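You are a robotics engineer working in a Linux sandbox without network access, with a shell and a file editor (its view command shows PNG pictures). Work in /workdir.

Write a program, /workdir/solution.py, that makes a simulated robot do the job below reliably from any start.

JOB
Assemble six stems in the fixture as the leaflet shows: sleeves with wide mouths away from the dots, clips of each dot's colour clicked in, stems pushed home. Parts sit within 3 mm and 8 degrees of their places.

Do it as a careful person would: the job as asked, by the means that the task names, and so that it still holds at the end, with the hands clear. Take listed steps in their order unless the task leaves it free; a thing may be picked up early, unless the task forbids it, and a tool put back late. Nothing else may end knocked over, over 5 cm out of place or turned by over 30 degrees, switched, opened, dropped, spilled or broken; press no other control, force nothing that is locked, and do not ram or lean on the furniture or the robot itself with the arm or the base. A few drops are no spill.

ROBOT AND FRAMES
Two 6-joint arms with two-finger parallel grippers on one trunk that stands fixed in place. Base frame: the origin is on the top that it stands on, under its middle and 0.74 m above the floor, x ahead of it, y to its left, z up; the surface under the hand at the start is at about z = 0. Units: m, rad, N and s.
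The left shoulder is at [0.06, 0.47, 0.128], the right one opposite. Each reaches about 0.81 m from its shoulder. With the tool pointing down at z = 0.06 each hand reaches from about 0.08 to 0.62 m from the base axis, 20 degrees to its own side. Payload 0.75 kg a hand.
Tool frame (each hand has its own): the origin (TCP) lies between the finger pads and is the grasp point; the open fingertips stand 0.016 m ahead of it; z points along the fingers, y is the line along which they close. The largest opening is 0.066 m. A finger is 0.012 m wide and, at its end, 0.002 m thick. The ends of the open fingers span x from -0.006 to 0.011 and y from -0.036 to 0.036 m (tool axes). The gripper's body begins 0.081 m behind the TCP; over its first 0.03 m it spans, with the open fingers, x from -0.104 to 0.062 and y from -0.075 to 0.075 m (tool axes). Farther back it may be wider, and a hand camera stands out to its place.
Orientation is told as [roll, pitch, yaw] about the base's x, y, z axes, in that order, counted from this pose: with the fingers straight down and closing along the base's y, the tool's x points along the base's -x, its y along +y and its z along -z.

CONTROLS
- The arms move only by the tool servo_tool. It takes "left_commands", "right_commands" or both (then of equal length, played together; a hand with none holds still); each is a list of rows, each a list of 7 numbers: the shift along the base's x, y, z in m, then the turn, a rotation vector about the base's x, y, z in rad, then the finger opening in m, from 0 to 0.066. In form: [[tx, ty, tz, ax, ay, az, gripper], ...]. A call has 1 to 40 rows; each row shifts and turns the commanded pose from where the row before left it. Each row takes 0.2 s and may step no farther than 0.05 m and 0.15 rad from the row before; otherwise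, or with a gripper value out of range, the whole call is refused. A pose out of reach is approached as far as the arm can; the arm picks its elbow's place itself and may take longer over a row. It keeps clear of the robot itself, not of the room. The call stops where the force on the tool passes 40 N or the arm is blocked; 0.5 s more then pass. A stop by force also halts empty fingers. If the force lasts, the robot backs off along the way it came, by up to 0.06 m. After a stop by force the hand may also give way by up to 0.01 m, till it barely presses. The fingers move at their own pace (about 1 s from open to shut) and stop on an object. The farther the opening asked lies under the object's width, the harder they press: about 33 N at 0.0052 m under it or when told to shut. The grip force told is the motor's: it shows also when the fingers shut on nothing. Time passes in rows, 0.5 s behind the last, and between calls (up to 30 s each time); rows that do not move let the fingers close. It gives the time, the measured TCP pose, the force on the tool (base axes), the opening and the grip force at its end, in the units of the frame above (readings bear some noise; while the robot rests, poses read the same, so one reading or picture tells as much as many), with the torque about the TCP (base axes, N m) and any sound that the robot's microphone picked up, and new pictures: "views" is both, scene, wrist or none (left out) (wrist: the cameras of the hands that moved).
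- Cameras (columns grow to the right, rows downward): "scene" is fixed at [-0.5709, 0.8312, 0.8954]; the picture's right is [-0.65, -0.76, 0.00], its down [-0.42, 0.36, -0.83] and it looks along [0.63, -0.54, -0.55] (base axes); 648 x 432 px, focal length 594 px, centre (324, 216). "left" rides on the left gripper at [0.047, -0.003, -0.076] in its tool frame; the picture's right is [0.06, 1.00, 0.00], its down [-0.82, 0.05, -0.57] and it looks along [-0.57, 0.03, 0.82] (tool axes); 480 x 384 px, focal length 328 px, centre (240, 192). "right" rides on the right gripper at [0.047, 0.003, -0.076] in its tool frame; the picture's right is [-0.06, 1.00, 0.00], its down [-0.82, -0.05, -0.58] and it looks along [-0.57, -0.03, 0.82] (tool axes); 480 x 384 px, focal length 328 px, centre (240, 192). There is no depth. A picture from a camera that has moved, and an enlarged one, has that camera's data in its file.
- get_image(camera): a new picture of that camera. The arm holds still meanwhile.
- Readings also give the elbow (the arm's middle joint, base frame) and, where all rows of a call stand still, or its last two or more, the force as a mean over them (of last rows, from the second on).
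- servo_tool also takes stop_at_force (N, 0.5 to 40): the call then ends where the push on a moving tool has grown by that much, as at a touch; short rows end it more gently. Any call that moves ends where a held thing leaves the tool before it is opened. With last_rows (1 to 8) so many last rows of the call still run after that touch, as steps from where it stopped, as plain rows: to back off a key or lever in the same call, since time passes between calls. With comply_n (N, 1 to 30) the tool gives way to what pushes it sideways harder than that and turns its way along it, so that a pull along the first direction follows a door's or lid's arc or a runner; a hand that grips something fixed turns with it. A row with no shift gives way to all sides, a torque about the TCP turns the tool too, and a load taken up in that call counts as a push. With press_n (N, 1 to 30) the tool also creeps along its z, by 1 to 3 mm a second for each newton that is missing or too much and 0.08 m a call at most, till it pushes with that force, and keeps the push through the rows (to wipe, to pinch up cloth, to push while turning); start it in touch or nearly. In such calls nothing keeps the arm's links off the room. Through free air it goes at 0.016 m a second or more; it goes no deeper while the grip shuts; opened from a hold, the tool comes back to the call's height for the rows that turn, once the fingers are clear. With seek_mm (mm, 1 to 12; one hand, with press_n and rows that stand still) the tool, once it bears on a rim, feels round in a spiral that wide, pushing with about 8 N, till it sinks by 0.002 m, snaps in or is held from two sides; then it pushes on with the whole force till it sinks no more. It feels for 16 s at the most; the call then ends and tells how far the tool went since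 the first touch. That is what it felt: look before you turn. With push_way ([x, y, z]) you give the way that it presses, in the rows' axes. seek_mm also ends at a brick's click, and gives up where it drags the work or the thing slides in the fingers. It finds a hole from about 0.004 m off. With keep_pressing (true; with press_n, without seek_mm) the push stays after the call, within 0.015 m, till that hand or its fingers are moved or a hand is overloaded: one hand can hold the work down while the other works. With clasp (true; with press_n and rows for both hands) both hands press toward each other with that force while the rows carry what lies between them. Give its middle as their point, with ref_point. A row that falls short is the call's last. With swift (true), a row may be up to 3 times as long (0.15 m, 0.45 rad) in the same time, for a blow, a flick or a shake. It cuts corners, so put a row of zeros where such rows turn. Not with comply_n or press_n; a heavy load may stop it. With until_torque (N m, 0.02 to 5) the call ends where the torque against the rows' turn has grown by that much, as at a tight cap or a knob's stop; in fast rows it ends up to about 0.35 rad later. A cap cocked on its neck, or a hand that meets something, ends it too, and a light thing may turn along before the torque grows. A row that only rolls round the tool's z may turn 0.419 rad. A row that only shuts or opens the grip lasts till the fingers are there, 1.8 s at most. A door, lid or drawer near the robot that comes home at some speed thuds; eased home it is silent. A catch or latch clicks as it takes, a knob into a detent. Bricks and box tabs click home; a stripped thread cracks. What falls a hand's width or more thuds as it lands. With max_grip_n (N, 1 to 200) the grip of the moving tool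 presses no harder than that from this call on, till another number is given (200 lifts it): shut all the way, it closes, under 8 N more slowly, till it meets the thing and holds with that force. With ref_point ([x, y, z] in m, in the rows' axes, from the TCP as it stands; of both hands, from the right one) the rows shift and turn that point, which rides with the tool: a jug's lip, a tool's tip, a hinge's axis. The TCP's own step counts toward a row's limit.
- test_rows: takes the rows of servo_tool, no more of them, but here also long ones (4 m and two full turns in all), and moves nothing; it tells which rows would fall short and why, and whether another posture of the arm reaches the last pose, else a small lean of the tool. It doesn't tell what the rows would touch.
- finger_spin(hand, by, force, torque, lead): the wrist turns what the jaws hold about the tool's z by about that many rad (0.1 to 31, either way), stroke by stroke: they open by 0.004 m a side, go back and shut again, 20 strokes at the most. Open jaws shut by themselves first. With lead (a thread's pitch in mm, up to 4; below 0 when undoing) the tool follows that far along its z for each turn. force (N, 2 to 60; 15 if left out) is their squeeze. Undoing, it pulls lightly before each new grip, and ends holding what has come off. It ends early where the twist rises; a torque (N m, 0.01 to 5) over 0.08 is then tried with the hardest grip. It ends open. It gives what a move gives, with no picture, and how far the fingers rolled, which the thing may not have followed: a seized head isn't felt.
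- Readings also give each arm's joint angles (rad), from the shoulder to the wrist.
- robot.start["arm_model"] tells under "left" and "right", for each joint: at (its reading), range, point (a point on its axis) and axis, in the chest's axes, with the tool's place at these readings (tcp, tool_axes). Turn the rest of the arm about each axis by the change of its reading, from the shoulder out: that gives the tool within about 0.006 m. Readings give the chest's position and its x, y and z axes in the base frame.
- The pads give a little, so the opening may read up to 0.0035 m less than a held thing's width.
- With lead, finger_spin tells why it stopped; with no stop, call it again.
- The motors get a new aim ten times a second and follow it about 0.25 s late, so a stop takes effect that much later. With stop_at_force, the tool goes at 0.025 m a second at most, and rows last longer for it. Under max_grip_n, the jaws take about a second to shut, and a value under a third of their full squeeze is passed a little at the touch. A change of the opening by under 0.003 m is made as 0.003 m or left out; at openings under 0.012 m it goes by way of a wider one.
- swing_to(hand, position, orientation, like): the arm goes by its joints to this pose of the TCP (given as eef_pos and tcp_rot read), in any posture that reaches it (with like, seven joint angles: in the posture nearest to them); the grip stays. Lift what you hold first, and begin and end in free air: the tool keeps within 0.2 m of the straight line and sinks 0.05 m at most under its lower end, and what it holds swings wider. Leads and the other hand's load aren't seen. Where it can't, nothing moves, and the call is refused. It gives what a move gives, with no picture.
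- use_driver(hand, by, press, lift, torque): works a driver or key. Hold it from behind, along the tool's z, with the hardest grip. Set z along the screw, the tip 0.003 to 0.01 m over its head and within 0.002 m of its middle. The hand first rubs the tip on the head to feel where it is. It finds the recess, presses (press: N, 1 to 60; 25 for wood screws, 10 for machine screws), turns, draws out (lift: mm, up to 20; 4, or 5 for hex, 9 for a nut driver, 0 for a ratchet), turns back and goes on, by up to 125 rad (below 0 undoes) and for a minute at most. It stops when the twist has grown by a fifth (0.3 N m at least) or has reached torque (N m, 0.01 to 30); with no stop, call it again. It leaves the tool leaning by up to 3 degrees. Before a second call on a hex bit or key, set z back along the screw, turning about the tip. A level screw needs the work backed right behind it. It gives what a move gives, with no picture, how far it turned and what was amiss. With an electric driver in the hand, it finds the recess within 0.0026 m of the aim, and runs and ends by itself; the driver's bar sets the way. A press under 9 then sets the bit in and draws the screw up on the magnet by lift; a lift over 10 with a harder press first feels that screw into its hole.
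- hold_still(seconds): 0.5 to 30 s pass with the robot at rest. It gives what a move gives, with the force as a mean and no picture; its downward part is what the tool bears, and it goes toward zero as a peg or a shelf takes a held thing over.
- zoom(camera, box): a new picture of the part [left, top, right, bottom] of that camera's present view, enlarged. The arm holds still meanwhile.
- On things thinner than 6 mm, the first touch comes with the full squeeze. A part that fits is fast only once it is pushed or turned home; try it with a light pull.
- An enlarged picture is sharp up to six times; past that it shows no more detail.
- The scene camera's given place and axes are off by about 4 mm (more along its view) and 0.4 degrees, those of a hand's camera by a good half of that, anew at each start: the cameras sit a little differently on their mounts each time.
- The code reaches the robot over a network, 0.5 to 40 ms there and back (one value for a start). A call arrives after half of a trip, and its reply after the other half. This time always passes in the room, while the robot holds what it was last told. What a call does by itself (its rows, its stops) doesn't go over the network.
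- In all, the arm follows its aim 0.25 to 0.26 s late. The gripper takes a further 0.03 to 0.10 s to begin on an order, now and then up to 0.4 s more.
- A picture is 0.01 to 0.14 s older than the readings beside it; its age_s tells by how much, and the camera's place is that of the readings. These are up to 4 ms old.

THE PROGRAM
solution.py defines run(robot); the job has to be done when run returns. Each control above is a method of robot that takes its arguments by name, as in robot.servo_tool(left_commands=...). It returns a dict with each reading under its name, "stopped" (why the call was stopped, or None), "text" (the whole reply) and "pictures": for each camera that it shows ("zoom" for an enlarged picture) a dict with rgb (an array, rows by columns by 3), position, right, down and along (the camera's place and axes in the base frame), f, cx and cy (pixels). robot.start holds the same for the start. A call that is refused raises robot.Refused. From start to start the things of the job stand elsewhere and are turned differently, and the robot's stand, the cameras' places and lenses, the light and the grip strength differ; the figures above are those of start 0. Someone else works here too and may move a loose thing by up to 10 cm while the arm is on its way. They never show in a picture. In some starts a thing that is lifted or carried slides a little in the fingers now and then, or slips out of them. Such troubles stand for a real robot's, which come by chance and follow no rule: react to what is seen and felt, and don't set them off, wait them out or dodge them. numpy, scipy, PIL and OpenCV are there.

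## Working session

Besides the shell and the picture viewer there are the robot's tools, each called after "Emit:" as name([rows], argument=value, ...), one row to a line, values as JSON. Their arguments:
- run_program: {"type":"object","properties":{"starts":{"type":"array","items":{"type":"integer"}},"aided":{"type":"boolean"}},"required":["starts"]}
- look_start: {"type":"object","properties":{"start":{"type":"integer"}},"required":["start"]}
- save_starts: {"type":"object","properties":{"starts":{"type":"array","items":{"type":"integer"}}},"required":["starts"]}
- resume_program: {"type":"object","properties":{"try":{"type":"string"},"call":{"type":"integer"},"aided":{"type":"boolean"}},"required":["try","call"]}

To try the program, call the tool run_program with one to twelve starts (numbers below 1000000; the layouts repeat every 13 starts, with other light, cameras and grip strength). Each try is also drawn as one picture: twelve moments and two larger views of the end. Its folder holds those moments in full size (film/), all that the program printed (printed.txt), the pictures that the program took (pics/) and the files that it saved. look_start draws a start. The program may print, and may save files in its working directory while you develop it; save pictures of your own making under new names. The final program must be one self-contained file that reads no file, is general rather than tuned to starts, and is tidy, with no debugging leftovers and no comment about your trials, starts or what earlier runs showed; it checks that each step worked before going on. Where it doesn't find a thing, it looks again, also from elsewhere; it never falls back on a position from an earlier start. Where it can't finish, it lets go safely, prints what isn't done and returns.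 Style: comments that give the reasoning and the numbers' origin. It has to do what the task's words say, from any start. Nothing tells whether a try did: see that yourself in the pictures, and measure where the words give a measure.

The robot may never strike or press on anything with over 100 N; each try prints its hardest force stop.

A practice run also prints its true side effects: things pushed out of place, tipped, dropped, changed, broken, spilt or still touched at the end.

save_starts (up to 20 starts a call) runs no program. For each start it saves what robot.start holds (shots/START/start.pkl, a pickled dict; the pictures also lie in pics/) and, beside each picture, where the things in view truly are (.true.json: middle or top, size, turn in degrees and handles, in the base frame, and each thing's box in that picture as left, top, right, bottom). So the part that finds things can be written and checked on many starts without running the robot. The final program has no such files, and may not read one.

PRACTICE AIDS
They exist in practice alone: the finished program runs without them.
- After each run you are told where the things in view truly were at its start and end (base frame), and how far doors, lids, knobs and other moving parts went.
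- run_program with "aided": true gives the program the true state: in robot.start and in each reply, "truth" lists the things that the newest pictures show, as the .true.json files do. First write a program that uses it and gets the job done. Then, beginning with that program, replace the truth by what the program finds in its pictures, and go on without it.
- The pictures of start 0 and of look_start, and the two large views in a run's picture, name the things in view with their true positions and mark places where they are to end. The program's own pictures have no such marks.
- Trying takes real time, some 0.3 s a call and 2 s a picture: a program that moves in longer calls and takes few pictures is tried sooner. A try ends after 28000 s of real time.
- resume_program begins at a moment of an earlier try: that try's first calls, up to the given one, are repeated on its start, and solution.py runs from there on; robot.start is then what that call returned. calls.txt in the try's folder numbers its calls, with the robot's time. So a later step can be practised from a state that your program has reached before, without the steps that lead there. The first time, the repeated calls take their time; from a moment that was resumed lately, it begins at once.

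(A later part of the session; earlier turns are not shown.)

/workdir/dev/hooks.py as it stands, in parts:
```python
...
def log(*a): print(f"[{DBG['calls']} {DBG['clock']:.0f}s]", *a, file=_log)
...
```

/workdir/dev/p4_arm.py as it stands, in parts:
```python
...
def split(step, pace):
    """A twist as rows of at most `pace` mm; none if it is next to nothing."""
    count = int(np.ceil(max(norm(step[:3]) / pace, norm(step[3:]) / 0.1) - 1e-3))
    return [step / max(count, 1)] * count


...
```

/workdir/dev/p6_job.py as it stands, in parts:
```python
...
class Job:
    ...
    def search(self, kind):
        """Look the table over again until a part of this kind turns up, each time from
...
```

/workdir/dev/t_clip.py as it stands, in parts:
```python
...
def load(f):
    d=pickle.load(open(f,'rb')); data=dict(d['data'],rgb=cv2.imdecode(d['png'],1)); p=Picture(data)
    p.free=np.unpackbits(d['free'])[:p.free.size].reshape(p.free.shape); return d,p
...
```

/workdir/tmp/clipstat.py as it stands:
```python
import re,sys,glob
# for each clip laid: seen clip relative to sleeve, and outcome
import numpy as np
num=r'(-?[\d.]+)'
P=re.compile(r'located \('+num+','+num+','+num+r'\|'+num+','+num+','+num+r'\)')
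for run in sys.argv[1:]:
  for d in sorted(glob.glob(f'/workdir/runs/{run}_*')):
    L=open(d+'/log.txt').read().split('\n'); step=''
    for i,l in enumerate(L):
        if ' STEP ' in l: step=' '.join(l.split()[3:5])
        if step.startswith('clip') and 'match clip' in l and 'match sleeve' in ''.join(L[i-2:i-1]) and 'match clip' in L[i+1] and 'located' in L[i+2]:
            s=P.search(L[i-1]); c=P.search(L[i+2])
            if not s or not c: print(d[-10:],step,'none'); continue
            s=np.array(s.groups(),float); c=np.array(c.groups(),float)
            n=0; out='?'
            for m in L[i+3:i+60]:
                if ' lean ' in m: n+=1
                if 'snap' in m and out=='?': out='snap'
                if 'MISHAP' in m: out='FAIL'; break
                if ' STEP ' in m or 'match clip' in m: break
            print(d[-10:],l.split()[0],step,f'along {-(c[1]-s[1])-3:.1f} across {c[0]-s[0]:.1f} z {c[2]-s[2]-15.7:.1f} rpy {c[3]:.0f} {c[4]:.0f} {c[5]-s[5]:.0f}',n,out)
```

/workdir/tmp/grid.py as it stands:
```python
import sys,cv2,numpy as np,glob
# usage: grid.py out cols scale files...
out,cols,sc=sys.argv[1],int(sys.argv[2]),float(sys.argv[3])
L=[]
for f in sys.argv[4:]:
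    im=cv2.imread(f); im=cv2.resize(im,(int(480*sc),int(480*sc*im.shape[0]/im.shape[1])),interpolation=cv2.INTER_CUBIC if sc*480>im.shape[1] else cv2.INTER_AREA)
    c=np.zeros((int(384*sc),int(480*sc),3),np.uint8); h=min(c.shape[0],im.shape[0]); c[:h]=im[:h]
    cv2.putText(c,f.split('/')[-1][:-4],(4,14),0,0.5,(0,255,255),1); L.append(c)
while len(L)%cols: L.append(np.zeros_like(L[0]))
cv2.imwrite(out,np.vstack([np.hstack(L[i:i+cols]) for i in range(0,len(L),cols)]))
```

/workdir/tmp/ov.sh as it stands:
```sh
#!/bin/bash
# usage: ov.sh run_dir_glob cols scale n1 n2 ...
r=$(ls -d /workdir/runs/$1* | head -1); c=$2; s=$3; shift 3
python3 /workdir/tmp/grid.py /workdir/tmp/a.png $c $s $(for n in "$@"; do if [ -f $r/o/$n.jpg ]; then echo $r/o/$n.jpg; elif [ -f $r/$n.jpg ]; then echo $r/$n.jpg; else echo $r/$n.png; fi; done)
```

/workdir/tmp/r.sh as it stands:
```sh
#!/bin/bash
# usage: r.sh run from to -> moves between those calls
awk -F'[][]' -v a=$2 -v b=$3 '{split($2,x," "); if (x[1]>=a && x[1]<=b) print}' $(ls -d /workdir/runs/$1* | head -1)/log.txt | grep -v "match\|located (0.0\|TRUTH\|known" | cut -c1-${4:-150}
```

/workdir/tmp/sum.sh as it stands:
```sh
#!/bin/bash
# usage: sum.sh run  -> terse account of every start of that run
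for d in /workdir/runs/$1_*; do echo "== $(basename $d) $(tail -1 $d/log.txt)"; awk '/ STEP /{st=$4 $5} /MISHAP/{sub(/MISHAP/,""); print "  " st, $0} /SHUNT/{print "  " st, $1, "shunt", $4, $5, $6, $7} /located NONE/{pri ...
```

```bash
cd /workdir; grep -n "STEP\|MISHAP\|CHOSE\|PREPARED" runs/043_start125/log.txt | cut -c1-260 | sed -n '1p;24,60p'
```

```text
711:[69 181s] PREPARED rbgbgr 19 (314.5,2.3,2.8|-0.1,0.0,-0.8) (313.3,0.2,2.8|-0.0,-0.0,-0.1) [('sl', 204, -410, 12, 0.64), ('sl', 101, -297, 12, 0.67), ('sl', 54, -172, 12, 0.71), ('re', -102, -235, 20, 0.74), ('re', -104, -198, 20, 0.76), ('gr', -95, -388, 2
1556:[377 618s]  CHOSE ('blue clip', '(-97.9,-311.3,20.0|0.0,0.0,-87.1)', 'right', 2.8, '(0.7,-0.0,-1.3|0.0,8.0,180.0)', 'square')
1636:[413 660s] STEP clip 2 real 1333s
1637:[413 660s]  CHOSE ('green clip', '(-96.4,-349.5,20.0|0.0,0.0,-88.5)', 'right', 3.4, '(-1.4,0.0,-0.6|0.0,16.0,0.0)', 'square')
1717:[449 704s] STEP clip 3 real 1379s
1718:[449 704s]  CHOSE ('blue clip', '(-105.3,-281.6,20.0|0.0,0.0,-87.9)', 'right', 3.9, '(0.0,0.0,-2.0|0.0,0.0,180.0)', 'square')
1790:[481 739s] STEP clip 4 real 1406s
1791:[481 739s]  CHOSE ('green clip', '(-94.5,-387.6,20.0|0.0,0.0,-87.1)', 'right', 1.7, '(0.0,-0.3,-2.0|-10.0,0.0,0.0)', 'SHUNT')
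1814:[491 754s] MISHAP the right arm was stopped
1818:[493 755s]  CHOSE ('green clip', '(-97.6,-389.2,20.0|0.0,0.0,-87.2)', 'right', 2.3, '(2.3,-0.0,0.3|0.0,28.0,180.0)', 'SHUNT')
1838:[502 768s] MISHAP the fingers did not close on the green clip
1842:[504 770s]  CHOSE ('green clip', '(-102.2,-389.5,20.0|0.0,0.0,-88.8)', 'right', 2.8, '(2.5,0.0,0.5|0.0,-30.0,0.0)', 'SHUNT')
1868:[516 787s] MISHAP the fingers did not close on the green clip
1872:[518 788s]  CHOSE ('green clip', '(-101.5,-380.7,20.0|0.0,0.0,-87.8)', 'right', 2.9, '(1.3,-0.1,-0.7|-10.3,-14.8,2.7)', 'SHUNT')
1892:[527 797s] MISHAP the fingers did not close on the green clip
1896:[529 799s]  CHOSE ('green clip', '(-100.7,-385.0,20.0|0.0,0.0,-88.7)', 'right', 2.7, '(0.0,-0.3,-2.0|10.0,0.0,180.0)', 'SHUNT')
1916:[538 812s] MISHAP the fingers did not close on the green clip
1920:[540 813s]  CHOSE ('green clip', '(-101.7,-393.4,20.0|0.0,0.0,-88.3)', 'right', 3.5, '(1.3,-0.1,-0.7|10.3,14.8,-177.3)', 'SHUNT')
1940:[549 822s] MISHAP the fingers did not close on the green clip
1944:[551 824s]  CHOSE ('green clip', '(-101.6,-391.2,20.0|0.0,0.0,-89.4)', 'right', 4.0, '(2.3,0.1,0.3|11.3,27.5,-174.7)', 'SHUNT')
1964:[560 833s] MISHAP the fingers did not close on the green clip
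1968:[562 835s]  CHOSE ('green clip', '(-99.9,-389.4,20.0|0.0,0.0,-89.8)', 'right', 4.2, '(2.5,0.1,0.5|-11.5,-29.5,5.7)', 'SHUNT')
1988:[571 848s] MISHAP the fingers did not close on the green clip
1992:[573 850s]  CHOSE ('green clip', '(-99.0,-382.4,20.0|0.0,0.0,-90.0)', 'right', 2.9, '(-1.3,-0.1,-0.7|-10.3,14.8,-2.7)', 'SHUNT')
2000:[575 853s]  CHOSE ('green clip', '(-98.6,-389.2,20.0|0.0,0.0,-90.5)', 'right', 4.7, '(-1.3,-0.1,-0.7|10.3,-14.8,177.3)', 'SHUNT')
2017:[582 866s]  CHOSE None
2056:[607 911s]  CHOSE None
2095:[630 940s]  CHOSE ('green clip', '(-100.5,-389.6,20.0|0.0,0.0,-88.8)', 'right', 4.8, '(3.5,0.0,1.5|0.0,-45.0,0.0)', 'SHUNT')
2103:[632 944s]  CHOSE ('green clip', '(-98.7,-383.5,20.0|0.0,0.0,91.1)', 'right', 2.1, '(-2.0,0.0,-0.0|0.0,23.0,0.0)', 'square')
2111:[634 951s]  CHOSE ('green clip', '(-101.1,-389.0,20.0|0.0,0.0,-89.1)', 'right', 4.8, '(3.5,0.0,1.5|0.0,-45.0,0.0)', 'SHUNT')
2131:[643 965s] MISHAP the fingers did not close on the green clip
2135:[645 967s]  CHOSE ('green clip', '(-99.7,-381.7,20.0|0.0,0.0,-87.6)', 'right', 2.9, '(-1.3,-0.1,-0.7|-10.3,14.8,-2.7)', 'SHUNT')
2143:[647 971s]  CHOSE ('green clip', '(-98.3,-390.1,20.0|0.0,0.0,-90.3)', 'right', 5.0, '(0.0,-0.3,-2.0|-10.0,0.0,0.0)', 'SHUNT')
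2163:[656 981s] MISHAP the fingers did not close on the green clip
2167:[658 983s]  CHOSE ('green clip', '(-97.9,-388.2,20.0|0.0,0.0,-89.7)', 'right', 2.9, '(-1.3,-0.1,-0.7|-10.3,14.8,-2.7)', 'SHUNT')
2175:[660 985s]  CHOSE ('green clip', '(-98.3,-390.1,20.0|0.0,0.0,-90.8)', 'right', 5.1, '(2.3,-0.1,0.3|-11.3,27.5,174.7)', 'SHUNT')
2195:[669 999s] MISHAP the fingers did not close on the green clip
2199:[671 1001s]  CHOSE ('green clip', '(-101.0,-390.9,20.0|0.0,0.0,-86.7)', 'right', 5.4, '(3.5,0.3,1.5|-14.0,-44.1,9.9)', 'SHUNT')
```

```bash
cd /workdir; sed -n '1718,1870p' runs/043_start125/log.txt | grep -v "go (\|located (0.0" | cut -c1-200 | awk 'NR<22 || NR>55'; grep PREPARED runs/043_start125/log.txt | cut -c100-900
```

```text
[449 704s]  CHOSE ('blue clip', '(-105.3,-281.6,20.0|0.0,0.0,-87.9)', 'right', 3.9, '(0.0,0.0,-2.0|0.0,0.0,180.0)', 'square')
[450 710s]   r 26 [ -80.5 -278.1  -30.8] g66  -> [ 210.6 -277.3   85. ] F [1.7, 5.1, -1.6] w66.0 
[451 710s]    match clip pic451 score 0.72 n 103 d [-5.   0.7  0.2  0.1 -0.   1. ] wh 1.00 m 0.295 0.38s
[451 710s]    match clip pic451 score 0.36 n 97 d [ 4.3  8.2  0.2 -0.1  0.   9.8] wh 1.00 m 0.00244 0.18s
[451 710s]    match clip pic451 score 0.67 n 110 d [ 7.7 -0.6  0.4  0.   0.1  0.8] wh 1.00 m 0.135 0.26s
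[451 710s]    match clip pic451 score 0.39 n 99 d [ 1.9 -7.6 -0.4  0.   0.2 -0. ] wh 1.00 m 0.00857 0.30s
[451 710s]   located (-104.8,-276.7,20.0|0.1,-0.0,-87.0) score 0.72 hand (-106.0,-283.5,67.3|1.6,2.7,92.4)
[452 712s]   r 2 [ -1.5   7.8 -25.2] g66  -> [ 211.1 -272.9   63.4] F [1.7, 0.3, 2.4] w66.0 
[453 712s]    match clip pic453 score 0.69 n 95 d [-0.1  0.3 -0.  -0.5  0.  -0. ] wh 1.00 m 0.228 0.06s
[453 712s]   located (-104.5,-276.6,20.0|-0.4,0.0,-87.0) score 0.69 hand (-104.9,-278.5,45.8|0.6,0.7,93.2)
[454 713s]   r 3 [ -0.    1.8 -11.8] g24  -> [ 212.1 -269.2   52.1] F [0.8, 0.1, 3.0] w23.8 
[455 714s]   r 2 [-0.9 -2.  -7.5] g24  -> [ 210.5 -271.7   43.7] F [0.3, 0.5, 3.4] w23.8 
[456 715s]   r 2 [ 0.3  0.7 -8.2] g24  -> [ 210.1 -271.1   35.1] F [1.5, -0.5, 1.8] w23.8 
[457 716s]   r 1 [0. 0. 0.] g0  -> [ 209.5 -271.3   34.7] F [0.8, -1.7, 4.7] w10.3 
[458 717s]   r 3 [ 4.3  5.5 25.1] g0  -> [ 211.6 -267.8   54.5] F [0.7, -0.2, -4.9] w10.3 
[459 718s]   r 3 [ 0.5 -0.3 53.3] g0  -> [ 211.9 -268.4  104.5] F [-0.7, 0.0, -4.0] w10.3 
[460 721s]   r 8 [126.9 228.8  -5.6] g0  -> [341.  -40.1 100.7] F [-4.9, -9.7, -1.7] w10.3 
[461 721s]    match fix pic461 score 0.84 n 367 d [-0.8  1.1 -0.3  0.1  0.1  0. ] wh 0.46 m 256 1.78s
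[461 721s]    match sleeve pic461 score 0.74 n 199 d [-0.  -0.1 -0.3  0.2 -0.4  0.1] wh 0.58 m 109 0.68s
[461 721s]   located (24.6,0.4,42.6|1.3,-0.6,-90.0) score 0.74 hand (25.7,-46.9,83.9|-0.6,1.5,90.1)
[462 723s]   r 4 [ -1.8  43.8 -13.1] g0  -> [340.3   4.5  86.5] F [-5.9, -10.6, -1.5] w10.3 
[481 739s]  CHOSE ('green clip', '(-94.5,-387.6,20.0|0.0,0.0,-87.1)', 'right', 1.7, '(0.0,-0.3,-2.0|-10.0,0.0,0.0)', 'SHUNT')
[482 746s]   r 26 [-100.1 -395.     2.9] g66  -> [ 237.1 -388.3  126.8] F [4.3, 2.1, 0.1] w66.0 
[483 746s]    match clip pic483 score 0.70 n 93 d [ 1.9 -3.3  0.   0.9 -0.1 -0.5] wh 1.00 m 0.148 0.39s
[483 746s]    match clip pic483 score 0.36 n 89 d [-0.1  0.4 -0.3  0.  -0.  -2.7] wh 1.00 m 0.00464 0.25s
[483 746s]    match clip pic483 score 0.64 n 89 d [-1.3  3.2  0.1 -0.3  0.   1.1] wh 1.00 m 0.0158 0.31s
[483 746s]    match clip pic483 score 0.36 n 93 d [ 5.6 -0.3 -0.1 -0.   0.   7.8] wh 1.00 m 0.00696 0.18s
[483 746s]   located (-97.8,-389.6,20.0|0.8,-0.1,-87.6) score 0.70 hand (-81.9,-386.3,109.2|-12.2,-2.8,-86.3)
[484 748s]   r 4 [-13.1  -3.5 -66.4] g66  -> [ 220.7 -390.6   64.2] F [0.1, 1.2, 2.2] w66.0 
[485 748s]    match clip pic485 score 0.74 n 89 d [-0.4  0.2  0.2  0.7 -0.1  0.5] wh 1.00 m 0.158 0.13s
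[485 748s]   located (-97.7,-389.2,20.0|0.6,-0.1,-87.2) score 0.74 hand (-97.0,-387.9,46.5|-10.7,-0.2,-87.9)
[486 749s]   r 2 [  1.5  -1.2 -12.8] g18  -> [ 222.5 -392.1   51.3] F [1.0, 1.5, 2.1] w17.7 
[487 750s]   r 2 [-2.3  1.6 -6.8] g18  -> [ 221.1 -393.2   43.5] F [1.7, 1.1, 1.6] w17.7 
[488 751s]   r 3 [-1.9  1.4 -7.9] g18  -> [ 220.7 -392.1   35.3] F [1.7, 0.1, 3.2] w17.7 
[489 752s]   r 2 [-2.6 -0.2  0.2] g18  -> [ 217.6 -391.9   34.7] F [0.6, -0.4, 1.5] w17.7 
[490 753s]   r 2 [ 2.9  0.  -0.2] g18  -> [ 219.2 -391.2   34.2] F [-0.3, 0.8, 1.6] w17.7 
[491 754s]   r 1 [0. 0. 0.] g0  -> [ 219.4 -390.8   34.6] F [-1.2, 0.3, 0.8] w0.0 {'stopped': 'stopped in row 1 (right hand): the force on the tool passed its limit at 40 N (the readings are from afte
[491 754s] MISHAP the right arm was stopped
[492 754s] TRUTH [('gresle', [243, 2, 43], -90.0, 0), ('oraste', [63, 258, 6], 161.0, 1), ('gresle', [291, 2, 43], -90.0, 0), ('oraste', [483, 341, 6], 94.0, 1), ('gresle', [195, 1, 43], -90.0, 0), ('
[493 755s]   r 5 [17.5  0.4 76.8] g0  -> [ 234.1 -389.7  103.7] F [-0.9, 1.1, -4.0] w0.0 
[493 755s]  CHOSE ('green clip', '(-97.6,-389.2,20.0|0.0,0.0,-87.2)', 'right', 2.3, '(2.3,-0.0,0.3|0.0,28.0,180.0)', 'SHUNT')
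[494 762s]   r 25 [-18.   50.1  -2.9] g66  -> [ 219.  -344.5  108.6] F [-2.5, -4.3, -0.6] w65.5 
[495 762s]    match clip pic495 score 0.73 n 100 d [-1.  -4.7  0.1  0.  -0.1 -1.5] wh 1.00 m 0.154 0.33s
[495 762s]    match clip pic495 score 0.38 n 96 d [-1.2  3.8  0.1 -0.2  0.  -1.7] wh 1.00 m 0.00389 0.07s
[495 762s]    match clip pic495 score 0.69 n 93 d [-0.8  4.8  0.  -0.  -0.  -1.4] wh 1.00 m 0.0184 0.09s
[495 762s]    match clip pic495 score 0.41 n 99 d [ 8.2 -3.   0.2  0.2 -0.  -0.9] wh 1.00 m 0.00703 0.06s
[495 762s]   located (-102.3,-388.5,20.0|0.0,-0.1,-88.7) score 0.73 hand (-98.0,-358.3,93.2|1.0,28.1,92.9)
[496 763s]   r 3 [ -6.2 -23.2 -49.9] g66  -> [ 215.8 -364.7   63.1] F [0.8, 0.9, 3.3] w65.5 
[497 763s]    match clip pic497 score 0.65 n 105 d [ 1.2  0.1 -0.3  0.5 -0.1 -0.1] wh 1.00 m 0.141 0.06s
[497 763s]   located (-102.2,-389.5,20.0|0.5,-0.1,-88.8) score 0.65 hand (-100.8,-378.2,48.1|-0.1,28.1,91.9)
[498 764s]   r 2 [ -1.5  -6.2 -13.7] g24  -> [ 213.1 -369.5   48.7] F [0.5, 1.0, 3.1] w24.3 
[499 765s]   r 2 [ 1.2 -4.7 -5.5] g24  -> [ 213.3 -373.6   42.8] F [-0.6, 1.4, 2.8] w24.3 
[500 766s]   r 2 [ 1.  -4.8 -7.5] g24  -> [ 214.8 -378.3   35.7] F [-0.5, 0.6, 2.5] w24.3 
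[501 767s]   r 1 [0. 0. 0.] g0  -> [ 214.9 -378.9   35. ] F [-0.1, 1.1, 2.8] w0.0 
[502 768s]   r 1 [0. 0. 0.] g24  -> [ 214.7 -379.    34.5] F [-0.7, 0.3, 2.0] w24.0 
[502 768s] MISHAP the fingers did not close on the green clip
[503 768s] TRUTH [('gresle', [243, 2, 43], -90.0, 0), ('oraste', [63, 258, 6], 161.0, 1), ('gresle', [291, 2, 43], -90.0, 0), ('oraste', [483, 341, 6], 94.0, 1), ('gresle', [195, 1, 43], -90.0, 0), ('
[504 770s]   r 6 [ 3.2 45.  76.2] g24  -> [ 216.2 -340.   104. ] F [0.5, 0.0, -4.3] w24.0 
[504 770s]  CHOSE ('green clip', '(-102.2,-389.5,20.0|0.0,0.0,-88.8)', 'right', 2.8, '(2.5,0.0,0.5|0.0,-30.0,0.0)', 'SHUNT')
[505 777s]   r 24 [-2.9 -2.6  3.7] g66  -> [ 214.3 -339.1  111. ] F [-2.5, -3.8, -1.6] w65.5 
[506 777s]    match clip pic506 score 0.71 n 96 d [-6.7  0.9 -0.3  0.6  0.2 -0.6] wh 1.00 m 0.119 0.44s
[506 777s]    match clip pic506 score 0.36 n 90 d [  3.2   8.4  -0.5   0.   -0.  -11.8] wh 1.00 m 0.0028 0.26s
[506 777s]    match clip pic506 score 0.66 n 97 d [ 4.7 -0.8 -0.6 -0.7 -0.1 -0.7] wh 1.00 m 0.0362 0.26s
[506 777s]    match clip pic506 score 0.35 n 98 d [ 2.  -9.7 -0.6 -0.3  0.1 -0.3] wh 1.00 m 0.0025 0.15s
[506 777s]   located (-101.7,-383.0,20.0|0.5,0.1,-89.4) score 0.71 hand (-102.4,-349.1,93.7|-1.4,-31.9,-88.2)
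[507 778s]   r 3 [ -1.2 -27.2 -55. ] g66  -> [ 213.  -360.9   60.5] F [-0.5, -0.2, 2.7] w65.5 
[508 778s]    match clip pic508 score 0.67 n 92 d [-2.8  0.2 -1.3  0.5  0.1  1.6] wh 1.00 m 0.0396 0.13s
[508 778s]   located (-101.6,-380.7,19.9|0.4,0.0,-87.8) score 0.67 hand (-103.6,-370.9,44.4|-1.1,-31.0,-89.3)
[509 780s]   r 3 [ 2.2 -3.2 -5.6] g24  -> [ 216.  -365.6   52.9] F [2.6, 5.0, -2.2] w24.0 
[510 781s]   r 3 [ -2.7  -4.8 -12.4] g24  -> [ 214.  -371.4   41.8] F [-0.1, 1.8, 2.2] w24.0 
[511 782s]   r 2 [4.7 9.3 6. ] g24  -> [ 214.8 -368.    44.5] F [0.7, -0.6, -2.9] w24.0 
[512 783s]   r 3 [ -4.2 -12.3 -13.6] g24  -> [ 214.1 -373.5   33.8] F [-0.6, 1.4, 3.0] w24.0 
[513 784s]   r 2 [5.1 6.  9.7] g24  -> [ 216.8 -371.9   39.5] F [-0.3, -0.4, -4.6] w24.0 
[514 785s]   r 2 [-6.8 -7.2 -9.3] g24  -> [ 213.8 -373.7   33.9] F [0.5, 0.2, 1.8] w24.0 
[515 786s]   r 1 [0. 0. 0.] g0  -> [ 213.7 -373.7   33.4] F [0.5, 0.4, 2.0] w0.0 
[516 787s]   r 1 [0. 0. 0.] g24  -> [ 213.6 -373.8   33.4] F [0.4, 1.2, 1.3] w24.0 
[516 787s] MISHAP the fingers did not close on the green clip
[517 787s] TRUTH [('gresle', [243, 2, 43], -90.0, 0), ('oraste', [63, 258, 6], 161.0, 1), ('gresle', [291, 2, 43], -90.0, 0), ('oraste', [483, 341, 6], 94.0, 1), ('gresle', [195, 1, 43], -90.0, 0), ('
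[518 788s]   r 6 [ 3.9 50.8 79.3] g24  -> [ 217.1 -329.4  108.2] F [0.6, -0.2, -3.7] w24.0 
04, -410, 12, 0.64), ('sl', 101, -297, 12, 0.67), ('sl', 54, -172, 12, 0.71), ('re', -102, -235, 20, 0.74), ('re', -104, -198, 20, 0.76), ('gr', -95, -388, 20, 0.72), ('gr', -96, -350, 20, 0.77), ('bl', -98, -311, 20, 0.75), ('sl', -330, -220, 12, 0.69), ('bl', -105, -282, 20, 0.8), ('sl', -193, -55, 12, 0.65), ('sl', -84, -142, 12, 0.69), ('st', -74, 119, 5, 0.63), ('st', -254, 257, 5, 0.51), ('st', 170, 341, 6, 0.8), ('st', 107, 282, 6, 0.84), ('st', 37, 376, 6, 0.84), ('sl', -466, 562, 13, 0.46), ('st', -55, 308, 6, 0.81)]
```

```bash
cd /workdir; grep "^\[491" runs/043_start125/log.txt | cut -c1-900; grep "^\[492.*TRUTH" runs/043_start125/log.txt | cut -c1-1200; tmp/ov.sh 043_start125 2 0.55 483 485 495 497
```

```text
[491 754s]   r 1 [0. 0. 0.] g0  -> [ 219.4 -390.8   34.6] F [-1.2, 0.3, 0.8] w0.0 {'stopped': 'stopped in row 1 (right hand): the force on the tool passed its limit at 40 N (the readings are from after the stop); the commanded pose is now the measured one'}
[491 754s] MISHAP the right arm was stopped
[492 754s] TRUTH [('gresle', [243, 2, 43], -90.0, 0), ('oraste', [63, 258, 6], 161.0, 1), ('gresle', [291, 2, 43], -90.0, 0), ('oraste', [483, 341, 6], 94.0, 1), ('gresle', [195, 1, 43], -90.0, 0), ('oraste', [258, 307, 6], 86.0, 1), ('gresle', [339, 2, 43], -90.0, 0), ('oraste', [352, 381, 6], -80.0, 1), ('gresle', [388, 2, 43], -90.0, 0), ('oraste', [194, -31, 40], -90.0, 0), ('gresle', [435, 2, 43], -90.0, 0), ('oraste', [421, 288, 6], -90.0, 1), ('redcli', [207, -197, 20], -81.0, 0), ('blucli', [339, -1, 55], -90.0, 0), ('grecli', [291, -1, 55], -91.0, 0), ('blucli', [243, -1, 55], -90.0, 0)]
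```

View /workdir/tmp/a.png

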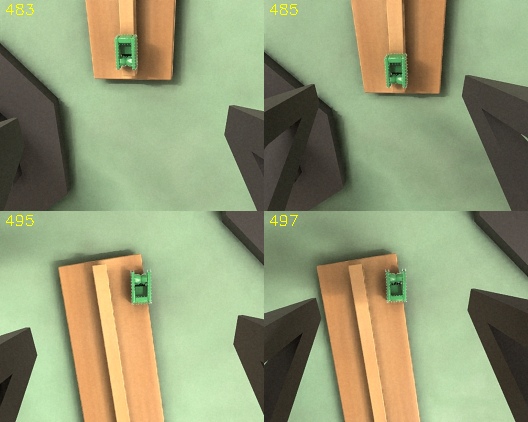

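```bash
cd /workdir; python3 - <<'E'
import json,glob
for f in sorted(glob.glob('shots/*/*scene*.true.json')+glob.glob('shots/*/pics/*scene*.true.json'))[:13]:
    d=json.load(open(f))
    L=d if isinstance(d,list) else d.get('things',d)
    for t in L:
        if 'board' in t['name']: print(f,t)
E
grep "TRUTH" runs/043_start125/log.txt | grep -o "('grecli', \[[12][0-9]*, -3[^)]*)\|('cliboa[^)]*)" | uniq | head; python3 - <<'E'
import pickle,glob
for n in (485,495,497,506):
    d=pickle.load(open(f'/workdir/runs/043_start125/o/{n}.pkl','rb'))
    print(n,[(t['name'],t['centre'],t.get('size'),t['yaw'],t['tilt']) for t in d['truth'] if 'board' in t['name'] or ('green' in t['name'] and t['centre'][1]<-0.1)])
E
```

```text
shots/10/pics/000_scene.true.json {'name': 'clip board', 'centre': [0.171, -0.3, 0.008], 'size': [0.23, 0.05, 0.016], 'yaw': -80.0, 'tilt': 0, 'foot_top_z': [0.0, 0.016], 'box': [390, 158, 434, 220]}
shots/11/pics/000_scene.true.json {'name': 'clip board', 'centre': [0.202, -0.318, 0.008], 'size': [0.23, 0.05, 0.016], 'yaw': -89.0, 'tilt': 0, 'foot_top_z': [0.0, 0.016], 'box': [392, 163, 448, 214]}
shots/12/pics/000_scene.true.json {'name': 'clip board', 'centre': [0.146, -0.231, 0.008], 'size': [0.23, 0.05, 0.016], 'yaw': -73.0, 'tilt': 0, 'foot_top_z': [0.0, 0.016], 'box': [414, 211, 461, 267]}
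shots/2/pics/000_scene.true.json {'name': 'clip board', 'centre': [0.207, -0.294, 0.008], 'size': [0.23, 0.05, 0.016], 'yaw': -91.0, 'tilt': 0, 'foot_top_z': [0.0, 0.016], 'box': [368, 192, 413, 228]}
shots/3/pics/000_scene.true.json {'name': 'clip board', 'centre': [0.147, -0.288, 0.008], 'size': [0.23, 0.05, 0.016], 'yaw': -70.0, 'tilt': 0, 'foot_top_z': [0.0, 0.016], 'box': [438, 172, 468, 238]}
shots/6/pics/000_scene.true.json {'name': 'clip board', 'centre': [0.215, -0.249, 0.008], 'size': [0.23, 0.05, 0.016], 'yaw': -88.0, 'tilt': 0, 'foot_top_z': [0.0, 0.016], 'box': [349, 175, 401, 227]}
shots/8/pics/000_scene.true.json {'name': 'clip board', 'centre': [0.211, -0.293, 0.008], 'size': [0.23, 0.05, 0.016], 'yaw': -87.0, 'tilt': 0, 'foot_top_z': [0.0, 0.016], 'box': [390, 169, 444, 213]}
shots/9/pics/000_scene.true.json {'name': 'clip board', 'centre': [0.25, -0.268, 0.008], 'size': [0.23, 0.05, 0.016], 'yaw': -93.0, 'tilt': 0, 'foot_top_z': [0.0, 0.016], 'box': [383, 210, 426, 239]}
('grecli', [213, -389, 12], -90.0, 0)
('cliboa', [221, -291, 8], -82.0, 0)
('grecli', [214, -389, 12], -90.0, 0)
('cliboa', [221, -291, 8], -82.0, 0)
('grecli', [214, -389, 12], -90.0, 0)
('cliboa', [221, -291, 8], -82.0, 0)
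485 []
495 []
497 []
506 []
```

```bash
cd /workdir; python3 - <<'E'
import re,glob,collections
C=collections.Counter()
for d in sorted(glob.glob('runs/04[0-3]_*')+glob.glob('runs/03[79]_*')):
    try: L=[l for l in open(d+'/log.txt') if re.search('CHOSE|MISHAP|STEP|held',l)]
    except: continue
    for i,l in enumerate(L):
        m=re.search(r"CHOSE \('\w+ clip', '\([-\d.]+,[-\d.]+,([\d.]+)\|.*'\([-\d.,]+\|([-\d.]+),([-\d.]+),[-\d.]+\)', '(\w+)'",l)
        if m and 'start125' not in d:
            nx=L[i+1] if i+1<len(L) else ''
            out='MISHAP '+nx.split('MISHAP')[1].strip()[:22] if 'MISHAP' in nx else 'ok'
            z=float(m[1]); C[('rack' if z==20 else 'table' if z<10 else 'perch', m[4], 'roll' if abs(float(m[2]))>5 else '', out)]+=1
            if out!='ok': print(d[5:],l[:150].strip())
for k in sorted(C): print(k,C[k])
E
tmp/sum.sh 043 200 | grep -v "shunt\|start125" | cut -c1-100 | head -60
```

```text
037_start2 [427 645s]  CHOSE ('green clip', '(-106.9,-389.1,20.0|0.0,0.0,-91.9)', 'right', 4.8, '(-0.7,0.0,-1.3|0.0,8.0,0.0)', 'square')
037_start2 [435 660s]  CHOSE ('green clip', '(-109.2,-390.6,20.0|0.0,0.0,-92.9)', 'right', 6.6, '(-0.7,0.0,-1.3|0.0,-8.0,180.0)', 'square')
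037_start2 [442 670s]  CHOSE ('green clip', '(-109.5,-390.9,20.0|0.0,0.0,-92.5)', 'right', 6.7, '(-0.7,0.0,-1.3|0.0,8.0,0.0)', 'square')
037_start2 [449 680s]  CHOSE ('green clip', '(-109.5,-390.5,20.0|0.0,0.0,-91.9)', 'right', 7.0, '(-1.4,0.0,-0.6|0.0,-16.0,180.0)', 'square')
037_start2 [456 690s]  CHOSE ('green clip', '(-109.4,-389.9,20.0|0.0,0.0,-92.8)', 'right', 7.5, '(-1.4,0.0,-0.6|0.0,16.0,0.0)', 'square')
037_start2 [463 700s]  CHOSE ('green clip', '(-109.2,-390.7,20.0|0.0,0.0,-91.8)', 'right', 7.8, '(-0.7,0.0,-1.3|0.0,-8.0,180.0)', 'square')
037_start3 [470 672s]  CHOSE ('green clip', '(-200.0,-342.5,20.0|0.0,0.0,-69.3)', 'right', 7.8, '(-2.0,0.0,-0.0|0.0,-23.0,180.0)', 'square')
039_start7 [372 568s]  CHOSE ('green clip', '(-118.9,-355.7,20.0|0.0,0.0,-97.4)', 'right', 5.1, '(-1.4,0.0,-0.6|0.0,16.0,0.0)', 'square')
039_start7 [382 593s]  CHOSE ('green clip', '(-120.1,-358.2,20.0|0.0,0.0,-97.3)', 'right', 6.4, '(-1.4,0.0,-0.6|0.0,16.0,0.0)', 'square')
040_start11 [372 551s]  CHOSE ('green clip', '(-111.6,-412.1,20.0|0.0,0.0,-89.8)', 'right', 3.7, '(-0.7,0.0,-1.3|0.0,8.0,0.0)', 'square')
040_start11 [487 653s]  CHOSE ('green clip', '(-111.9,-374.8,20.0|0.0,0.0,-89.8)', 'right', 2.3, '(-1.4,0.0,-0.6|0.0,16.0,0.0)', 'square')
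040_start11 [497 666s]  CHOSE ('green clip', '(-111.9,-376.6,20.0|0.0,0.0,-90.3)', 'right', 2.7, '(-1.4,0.0,-0.6|0.0,-16.0,180.0)', 'square')
040_start12 [644 799s]  CHOSE ('green clip', '(-193.0,-322.9,20.0|0.0,0.0,-72.9)', 'right', 0.7, '(-2.0,0.0,-0.0|0.0,23.0,0.0)', 'square')
040_start8 [517 728s]  CHOSE ('green clip', '(-97.0,-387.2,20.0|0.0,0.0,-86.9)', 'right', 0.5, '(-1.4,0.0,-0.6|0.0,16.0,0.0)', 'square')
040_start8 [525 738s]  CHOSE ('green clip', '(-98.8,-389.5,20.0|0.0,0.0,-88.4)', 'right', 1.2, '(-0.7,0.0,-1.3|0.0,8.0,0.0)', 'square')
040_start8 [535 744s]  CHOSE ('green clip', '(-98.8,-389.3,20.0|0.0,0.0,-88.0)', 'right', 1.6, '(-1.4,0.0,-0.6|0.0,-16.0,180.0)', 'square')
040_start8 [546 754s]  CHOSE ('green clip', '(-99.0,-389.8,20.0|0.0,0.0,-87.9)', 'right', 2.9, '(-2.0,0.0,-0.0|0.0,-23.0,180.0)', 'square')
043_start115 [437 670s]  CHOSE ('blue clip', '(-112.2,-336.2,20.0|0.0,0.0,-88.9)', 'right', 5.3, '(-2.0,0.0,-0.0|0.0,-23.0,180.0)', 'square')
043_start116 [510 782s]  CHOSE ('green clip', '(72.7,-5.6,59.2|12.7,0.0,-89.5)', 'left', 0.0, '(2.0,-0.0,-0.0|0.0,23.0,180.0)', 'square')
043_start117 [390 628s]  CHOSE ('blue clip', '(-112.6,-241.2,20.0|0.0,0.0,-92.6)', 'right', 0.4, '(-0.7,0.0,-1.3|0.0,8.0,0.0)', 'square')
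('perch', 'SHUNT', '', 'ok') 2
('perch', 'square', '', 'MISHAP the fingers did not cl') 1
('perch', 'square', '', 'ok') 12
('rack', 'SHUNT', '', 'ok') 20
('rack', 'SHUNT', 'roll', 'ok') 24
('rack', 'square', '', 'MISHAP the fingers did not cl') 1
('rack', 'square', '', 'MISHAP the right arm did not ') 18
('rack', 'square', '', 'ok') 134
('table', 'SHUNT', '', 'ok') 1
('table', 'square', '', 'ok') 41
== 043_start113 [841 1196s] END real 1736s
  sleeve4 [300 504s]  the sleeve does not sit in its cradle
  stem2 [618 none 0.43
== 043_start114 [845 1208s] END real 1842s
  sleeve0 [66 none 0.13
  sleeve3 [255 498s]  the sleeve does not sit in its cradle
== 043_start115 [932 1238s] END real 1816s
  clip0 [152 322s]  the clip has not clicked in
  clip0 [195 367s]  the clip has not clicked in
  clip0 [233 414s]  the clip has not clicked in
  clip1 [442 685s]  the right arm did not get there
== 043_start116 [895 1240s] END real 1821s
  sleeve0 [91 246s]  the sleeve is caught on the posts
  clip2 [395 none 0.40
  clip4 [470 none 0.43
  clip4 [508 780s]  the clip has not clicked in
  clip4 [523 810s]  the fingers did not close on the green clip
  stem4 [778 1106s]  the stem is stuck
== 043_start117 [791 1093s] END real 1673s
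  clip3 [402 641s]  the fingers did not close on the blue clip
== 043_start118 [764 1057s] END real 1693s
  sleeve0 [73 none 0.02
  stem1 [493 none 0.40
  stem3 [600 none 0.38
== 043_start119 [838 1150s] END real 1730s
  stem0 [140 none 0.40
  sleeve1 [180 none 0.00
  sleeve3 [247 435s]  the sleeve has turned in the fingers
  stem4 [719 1017s]  the stem is stuck
== 043_start120 [885 1197s] END real 1752s
  sleeve5 [281 489s]  the sleeve has slipped out
== 043_start121 [854 1186s] END real 1811s
  sleeve3 [246 437s]  the sleeve does not sit in its cradle
  stem1 [575 none 0.39
== 043_start122 [850 1170s] END real 1732s
  sleeve5 [294 488s]  the sleeve does not sit in its cradle
  clip4 [483 715s]  the clip has not clicked in
  stem5 [759 none 0.00
== 043_start123 [883 1212s] END real 1739s
  sleeve0 [121 266s]  the sleeve has slipped out
  clip4 [491 754s]  the right arm was stopped
  clip4 [502 768s]  the fingers did not close on the green clip
  clip4 [516 787s]  the fingers did not close on the green clip
  clip4 [527 797s]  the fingers did not close on the green clip
  clip4 [538 812s]  the fingers did not close on the green clip
  clip4 [549 822s]  the fingers did not close on the green clip
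  clip4 [560 833s]  the fingers did not close on the green clip
  clip4 [571 848s]  the fingers did not close on the green clip
  clip4 [579 none 0.29
  clip4 [643 965s]  the fingers did not close on the green clip
  clip4 [656 981s]  the fingers did not close on the green clip
  clip4 [669 999s]  the fingers did not close on the green clip
  clip4 [680 1015s]  the fingers did not close on the green clip
  clip4 [680 1015s]  bay 5 can't be finished
```

```bash
cd /workdir; tmp/r.sh 043_start117 390 412 170 | grep -v "go ("; echo; tmp/r.sh 043_start115 437 452 170 | grep -v "go ("; python3 tmp/clipstat.py 043 | grep -v snap
```

```text
[390 628s]   r 5 [11.5 19.4 79.1] g0  -> [337.    1.5  92.7] F [1.3, 1.3, -3.9] w0.0 
[390 628s] CHECKPOINT clip3 390
[390 628s] STEP clip 3 real 1316s
[390 628s]  CHOSE ('blue clip', '(-112.6,-241.2,20.0|0.0,0.0,-92.6)', 'right', 0.4, '(-0.7,0.0,-1.3|0.0,8.0,0.0)', 'square')
[391 631s]   r 8 [ -83.4 -259.1    6.3] g66  -> [ 254.5 -251.5  119.3] F [2.5, 4.7, -0.9] w66.1 
[392 631s]   located (-114.5,-242.1,20.0|0.3,-0.0,-94.0) score 0.71 hand (-113.1,-249.0,104.6|0.5,8.8,-91.9)
[393 632s]   r 3 [ -4.6   6.7 -63. ] g66  -> [ 248.9 -248.7   60.4] F [0.7, -0.1, 1.1] w66.1 
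[394 632s]   located (-114.0,-241.6,20.0|0.4,-0.1,-94.0) score 0.72 hand (-117.4,-246.8,45.6|-0.5,7.8,-93.6)
[395 634s]   r 3 [  3.    3.7 -11. ] g24  -> [ 253.4 -244.2   49. ] F [0.6, 0.6, 3.1] w24.7 
[396 635s]   r 2 [-2.1  0.6 -6.5] g24  -> [ 253.  -244.4   42.8] F [2.1, 1.0, 2.7] w24.7 
[397 636s]   r 2 [-2.3 -0.3 -0.3] g24  -> [ 251.  -244.4   42.2] F [1.6, 0.9, 1.3] w24.7 
[398 637s]   r 3 [ 1.   2.5 -8.7] g24  -> [ 252.6 -240.7   33.6] F [0.8, -0.3, 3.6] w24.7 
[399 638s]   r 2 [-2.  -2.5 -0.1] g24  -> [ 249.7 -243.7   31.6] F [1.0, 0.7, 0.3] w24.7 
[400 639s]   r 2 [ 7.9  8.6 12.2] g24  -> [ 253.9 -239.6   37.7] F [0.2, 0.1, -3.5] w24.7 
[401 640s]   r 1 [0. 0. 0.] g0  -> [ 254.9 -239.3   38.5] F [0.1, -0.9, -3.2] w0.0 
[402 641s]   r 1 [0. 0. 0.] g24  -> [ 255.1 -238.8   38.7] F [2.3, 0.4, -2.9] w23.9 
[402 641s] MISHAP the fingers did not close on the blue clip
[404 643s]   r 5 [  2.4 -12.9  66.7] g24  -> [ 253.1 -250.3  105.3] F [0.3, 0.4, -4.4] w23.9 
[404 643s]  CHOSE ('blue clip', '(-114.0,-241.6,20.0|0.0,0.0,-94.0)', 'right', 0.6, '(-0.7,0.0,-1.3|0.0,-8.0,180.0)', 'square')
[405 649s]   r 24 [-2.1  5.2 -6.5] g66  -> [ 254.1 -245.5  100.7] F [-2.7, -3.2, -0.8] w66.1 
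[406 649s]   located (-113.0,-242.7,20.0|-0.0,-0.0,-92.4) score 0.74 hand (-114.0,-250.2,85.0|1.1,-7.2,85.6)
[407 650s]   r 2 [ -3.5   1.2 -41. ] g66  -> [ 254.2 -242.7   65.2] F [1.8, 0.2, 2.4] w66.1 
[408 650s]   located (-112.8,-243.0,20.0|-0.3,0.0,-92.4) score 0.72 hand (-112.3,-247.6,49.1|-0.4,-8.0,87.9)
[409 651s]   r 2 [ -1.    3.2 -14.7] g24  -> [ 253.3 -239.4   49.5] F [1.6, 0.8, 3.2] w23.9 
[410 652s]   r 2 [-0.3  0.9 -6. ] g24  -> [ 253.1 -238.3   43.9] F [1.1, 0.3, 2.3] w23.9 
[411 653s]   r 3 [-0.6  1.4 -9.3] g24  -> [ 252.3 -237.4   34.6] F [1.0, 0.9, 1.5] w23.9 
[412 654s]   r 1 [0. 0. 0.] g0  -> [ 252.1 -237.1   33.7] F [1.5, -0.4, 4.4] w10.3 

[437 670s]   located (119.8,-0.8,42.1|0.9,-0.4,-90.4) score 0.72 hand (120.6,-9.0,89.6|-1.2,14.5,-91.0)
[437 670s]   TRUE [('sleeve', [435, 2, 43], -90.0, 0)]
[437 670s] CHECKPOINT clip1 437
[437 670s] STEP clip 1 real 1408s
[437 670s]  CHOSE ('blue clip', '(-112.2,-336.2,20.0|0.0,0.0,-88.9)', 'right', 5.3, '(-2.0,0.0,-0.0|0.0,-23.0,180.0)', 'square')
[438 682s]   r 28 [-236.1 -359.7   -5.2] g66  -> [ 202.7 -370.6  125.3] F [3.7, 2.9, 1.4] w65.9 
[439 682s]   located (-112.7,-339.3,20.0|0.1,-0.0,-91.1) score 0.70 hand (-112.3,-364.6,113.6|2.2,-20.8,91.5)
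[440 684s]   r 3 [ -2.7  17.2 -69.7] g66  -> [ 200.9 -355.1   57.2] F [3.5, 0.1, 1.4] w65.9 
[441 684s]   located (-112.4,-339.6,20.0|0.2,-0.0,-90.8) score 0.69 hand (-111.9,-349.4,44.9|1.1,-22.8,88.7)
[442 685s]   r 2 [ -1.    5.9 -10.1] g24  -> [ 199.9 -354.6   56.2] F [5.4, 0.0, -0.4] w24.3 {'right hand out of reach, approached as far as the arm can': "row 1 (row 1: 
[442 685s] MISHAP the right arm did not get there
[444 686s]   r 4 [  8.1 -19.5  53.7] g24  -> [ 204.  -373.2  103.2] F [-1.5, 1.7, -3.9] w24.3 
[444 686s]  CHOSE ('blue clip', '(-112.4,-339.6,20.0|0.0,0.0,-90.8)', 'right', 5.8, '(1.4,-0.0,-0.6|0.0,16.0,180.0)', 'square')
[445 689s]   r 6 [74.2 48.8 -2.7] g66  -> [ 279.8 -330.1  100.9] F [-4.0, -4.3, -1.3] w65.9 
[446 691s]   r 4 [-75.2  15.6   0.8] g66  -> [ 208.5 -309.5  108. ] F [1.2, 0.1, 2.5] w65.9 
[447 691s]   located (-112.7,-338.1,20.0|-0.4,-0.0,-88.6) score 0.73 hand (-112.3,-319.0,93.4|-0.4,16.2,89.2)
[448 692s]   r 3 [  0.6 -12.5 -45.5] g66  -> [ 207.2 -320.8   64.2] F [-0.2, 1.6, 2.7] w65.9 
[449 692s]   located (-112.5,-338.7,20.0|-0.2,0.1,-89.3) score 0.70 hand (-112.9,-330.1,49.6|-0.1,15.8,91.3)
[450 694s]   r 3 [  0.2  -5.6 -14.9] g24  -> [ 207.9 -327.1   48.4] F [-0.1, 1.2, 3.8] w24.3 
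[451 694s]   r 1 [-0.6 -1.2 -5.8] g24  -> [ 207.3 -328.3   41.8] F [-0.3, 2.1, 3.5] w24.3 
[452 695s]   r 3 [-0.1 -2.5 -7.9] g24  -> [ 207.  -330.3   34.2] F [0.4, 1.3, 3.7] w24.3 
3_start115 [138 clip 0 along -1.2 across 0.4 z 0.3 rpy -2 -7 -2 7 ?
3_start115 [152 clip 0 along 0.5 across -0.2 z 0.1 rpy -1 2 -2 0 FAIL
3_start115 [180 clip 0 along -2.4 across 1.1 z 0.2 rpy 1 0 -8 7 ?
3_start115 [195 clip 0 along -2.3 across 1.0 z 0.1 rpy 0 -2 -8 0 FAIL
3_start115 [220 clip 0 along -0.1 across -0.8 z 0.1 rpy 4 6 -3 7 ?
3_start115 [233 clip 0 along -0.2 across -0.5 z 0.0 rpy 8 -6 -6 0 FAIL
3_start116 [508 clip 4 along 2.1 across 0.3 z 0.0 rpy 13 0 0 0 FAIL
3_start122 [483 clip 4 along 1.8 across -0.8 z -0.4 rpy -14 -1 1 0 FAIL
```

```bash
cd /workdir; tmp/r.sh 043_start115 128 153 170 | grep -v "go (\|lean"; grep "TRUTH" runs/043_start115/log.txt | grep -o "('redcli', \[[12][0-9]*, -\?[0-9],[^)]*)\|('gresle', \[19[^)]*)"
```

```text
[128 302s]   r 2 [-2.4 -4.7  3.5] g0  -> [196.3   7.5  78.4] F [3.7, 11.0, -0.1] w10.0 
[129 302s]   held (0.7,0.0,3.0|0.0,0.0,-180.0) -> (0.3,0.1,3.1|0.2,-2.0,-179.8)
[129 302s]   located (-119.6,0.2,43.0|0.5,-0.3,-90.1) score 0.66 hand (-119.4,-0.4,64.8|-0.9,-0.8,89.5)
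[130 303s]   r 3 [ 2.6 -3.7 -5.1] g0  -> [194.5   4.1  74. ] F [2.0, 11.4, -1.0] w10.0 
[131 304s]   r 2 [2.  0.3 0.1] g0  -> [195.5   3.7  74.2] F [2.0, 9.4, -0.5] w10.0 
[132 305s]   r 1 [0.5 0.8 0. ] g0  -> [195.7   3.7  74.4] F [1.2, 3.0, -2.6] w10.0 
[133 306s]   r 1 [0.3 0.8 0. ] g0  -> [196.    4.6  74.6] F [1.3, 4.9, -1.8] w10.0 
[134 307s]   r 4 [ -0.4  -1.4 -20. ] g0  -> [196.5   6.6  70.4] F [0.1, 1.2, 8.1] w10.0 
[135 308s]   r 1 [-1.1  4.9 12.2] g0  -> [196.5   6.6  70.4] F [-0.7, -4.0, -1.7] w10.0 
[136 309s]   r 1 [0. 0. 0.] g24  -> [196.6   6.2  70.6] F [-0.2, -4.8, -0.4] w24.0 
[137 310s]   r 2 [ 0.5  1.8 22.3] g24  -> [197.2   7.7  83.4] F [0.1, -0.5, -3.6] w24.0 
[138 310s]   located (-119.6,0.2,43.0|0.6,-0.4,-90.1) score 0.71 hand (-118.2,0.0,69.5|-1.4,-1.7,89.7)
[138 310s]   located (-119.2,-1.6,59.0|-2.5,-6.7,-92.2) score 0.73 hand (-118.2,0.0,69.4|-1.4,-1.7,89.7)
[139 311s]   r 1 [0. 0. 0.] g0  -> [197.3   7.8  85.7] F [0.5, -2.1, -4.0] w0.0 
[140 312s]   r 2 [ -1.9  -4.1 -17.7] g0  -> [197.4   8.1  83.5] F [0.7, 1.9, 2.5] w0.0 
[141 313s]   r 2 [-0.9 -0.2 -3.6] g0  -> [197.3   7.6  80.6] F [0.6, 1.6, 2.9] w0.0 
[142 314s]   r 2 [-0.9  0.3 -5. ] g0  -> [195.2   8.7  76.7] F [0.2, 4.5, 7.9] w0.0 
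[143 314s]   r 1 [-0.7 -1.9 -5.8] g0  -> [195.2   8.6  76.6] F [1.4, 1.0, 10.5] w0.0 
[144 315s]   r 1 [-0.7 -1.9 -5.8] g0  -> [195.2   8.6  76.5] F [1.1, -0.2, 14.4] w0.0 
[145 316s]   r 1 [-0.7 -1.9 -5.8] g0  -> [195.2   8.5  76.4] F [0.0, 0.9, 19.2] w0.0 
[146 317s]   r 1 [-0.7 -1.9 -5.8] g0  -> [195.2   7.9  76.5] F [0.3, -2.6, 22.4] w0.0 
[147 317s]   r 1 [-0.7 -1.9 -5.8] g0  -> [195.2   7.7  76.4] F [-2.0, -7.6, 23.9] w0.0 
[148 318s]   r 1 [-0.7 -1.8 -5.8] g0  -> [195.2   7.7  76.3] F [1.0, -2.3, 30.8] w0.0 
[149 319s]   r 1 [-0.7 -1.8 -5.8] g0  -> [195.2   7.7  76.3] F [0.0, -1.5, 35.6] w0.0 
[150 320s]   r 5 [ 5.5 17.2 82. ] g0  -> [195.3   7.7  97.9] F [0.5, -0.8, -4.3] w0.0 
[151 322s]   r 1 [0. 0. 0.] g24  -> [195.2   8.  101. ] F [0.5, -1.9, -3.0] w24.0 
[152 322s]   located (-119.8,0.1,43.0|1.4,-0.5,-90.1) score 0.74 hand (-120.5,0.4,87.2|-0.6,-1.7,89.2)
[152 322s]   located (-120.0,-3.4,58.8|-0.8,2.0,-91.6) score 0.79 hand (-120.6,0.5,87.1|-0.6,-1.7,89.2)
[152 322s] MISHAP the clip has not clicked in
('gresle', [195, 2, 43], -90.0, 0)
('redcli', [195, 0, 56], -92.0, 0)
('gresle', [194, 2, 43], -90.0, 0)
('redcli', [196, 2, 57], -99.0, 16)
('gresle', [196, 1, 43], -90.0, 0)
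('gresle', [195, 1, 43], -90.0, 0)
```

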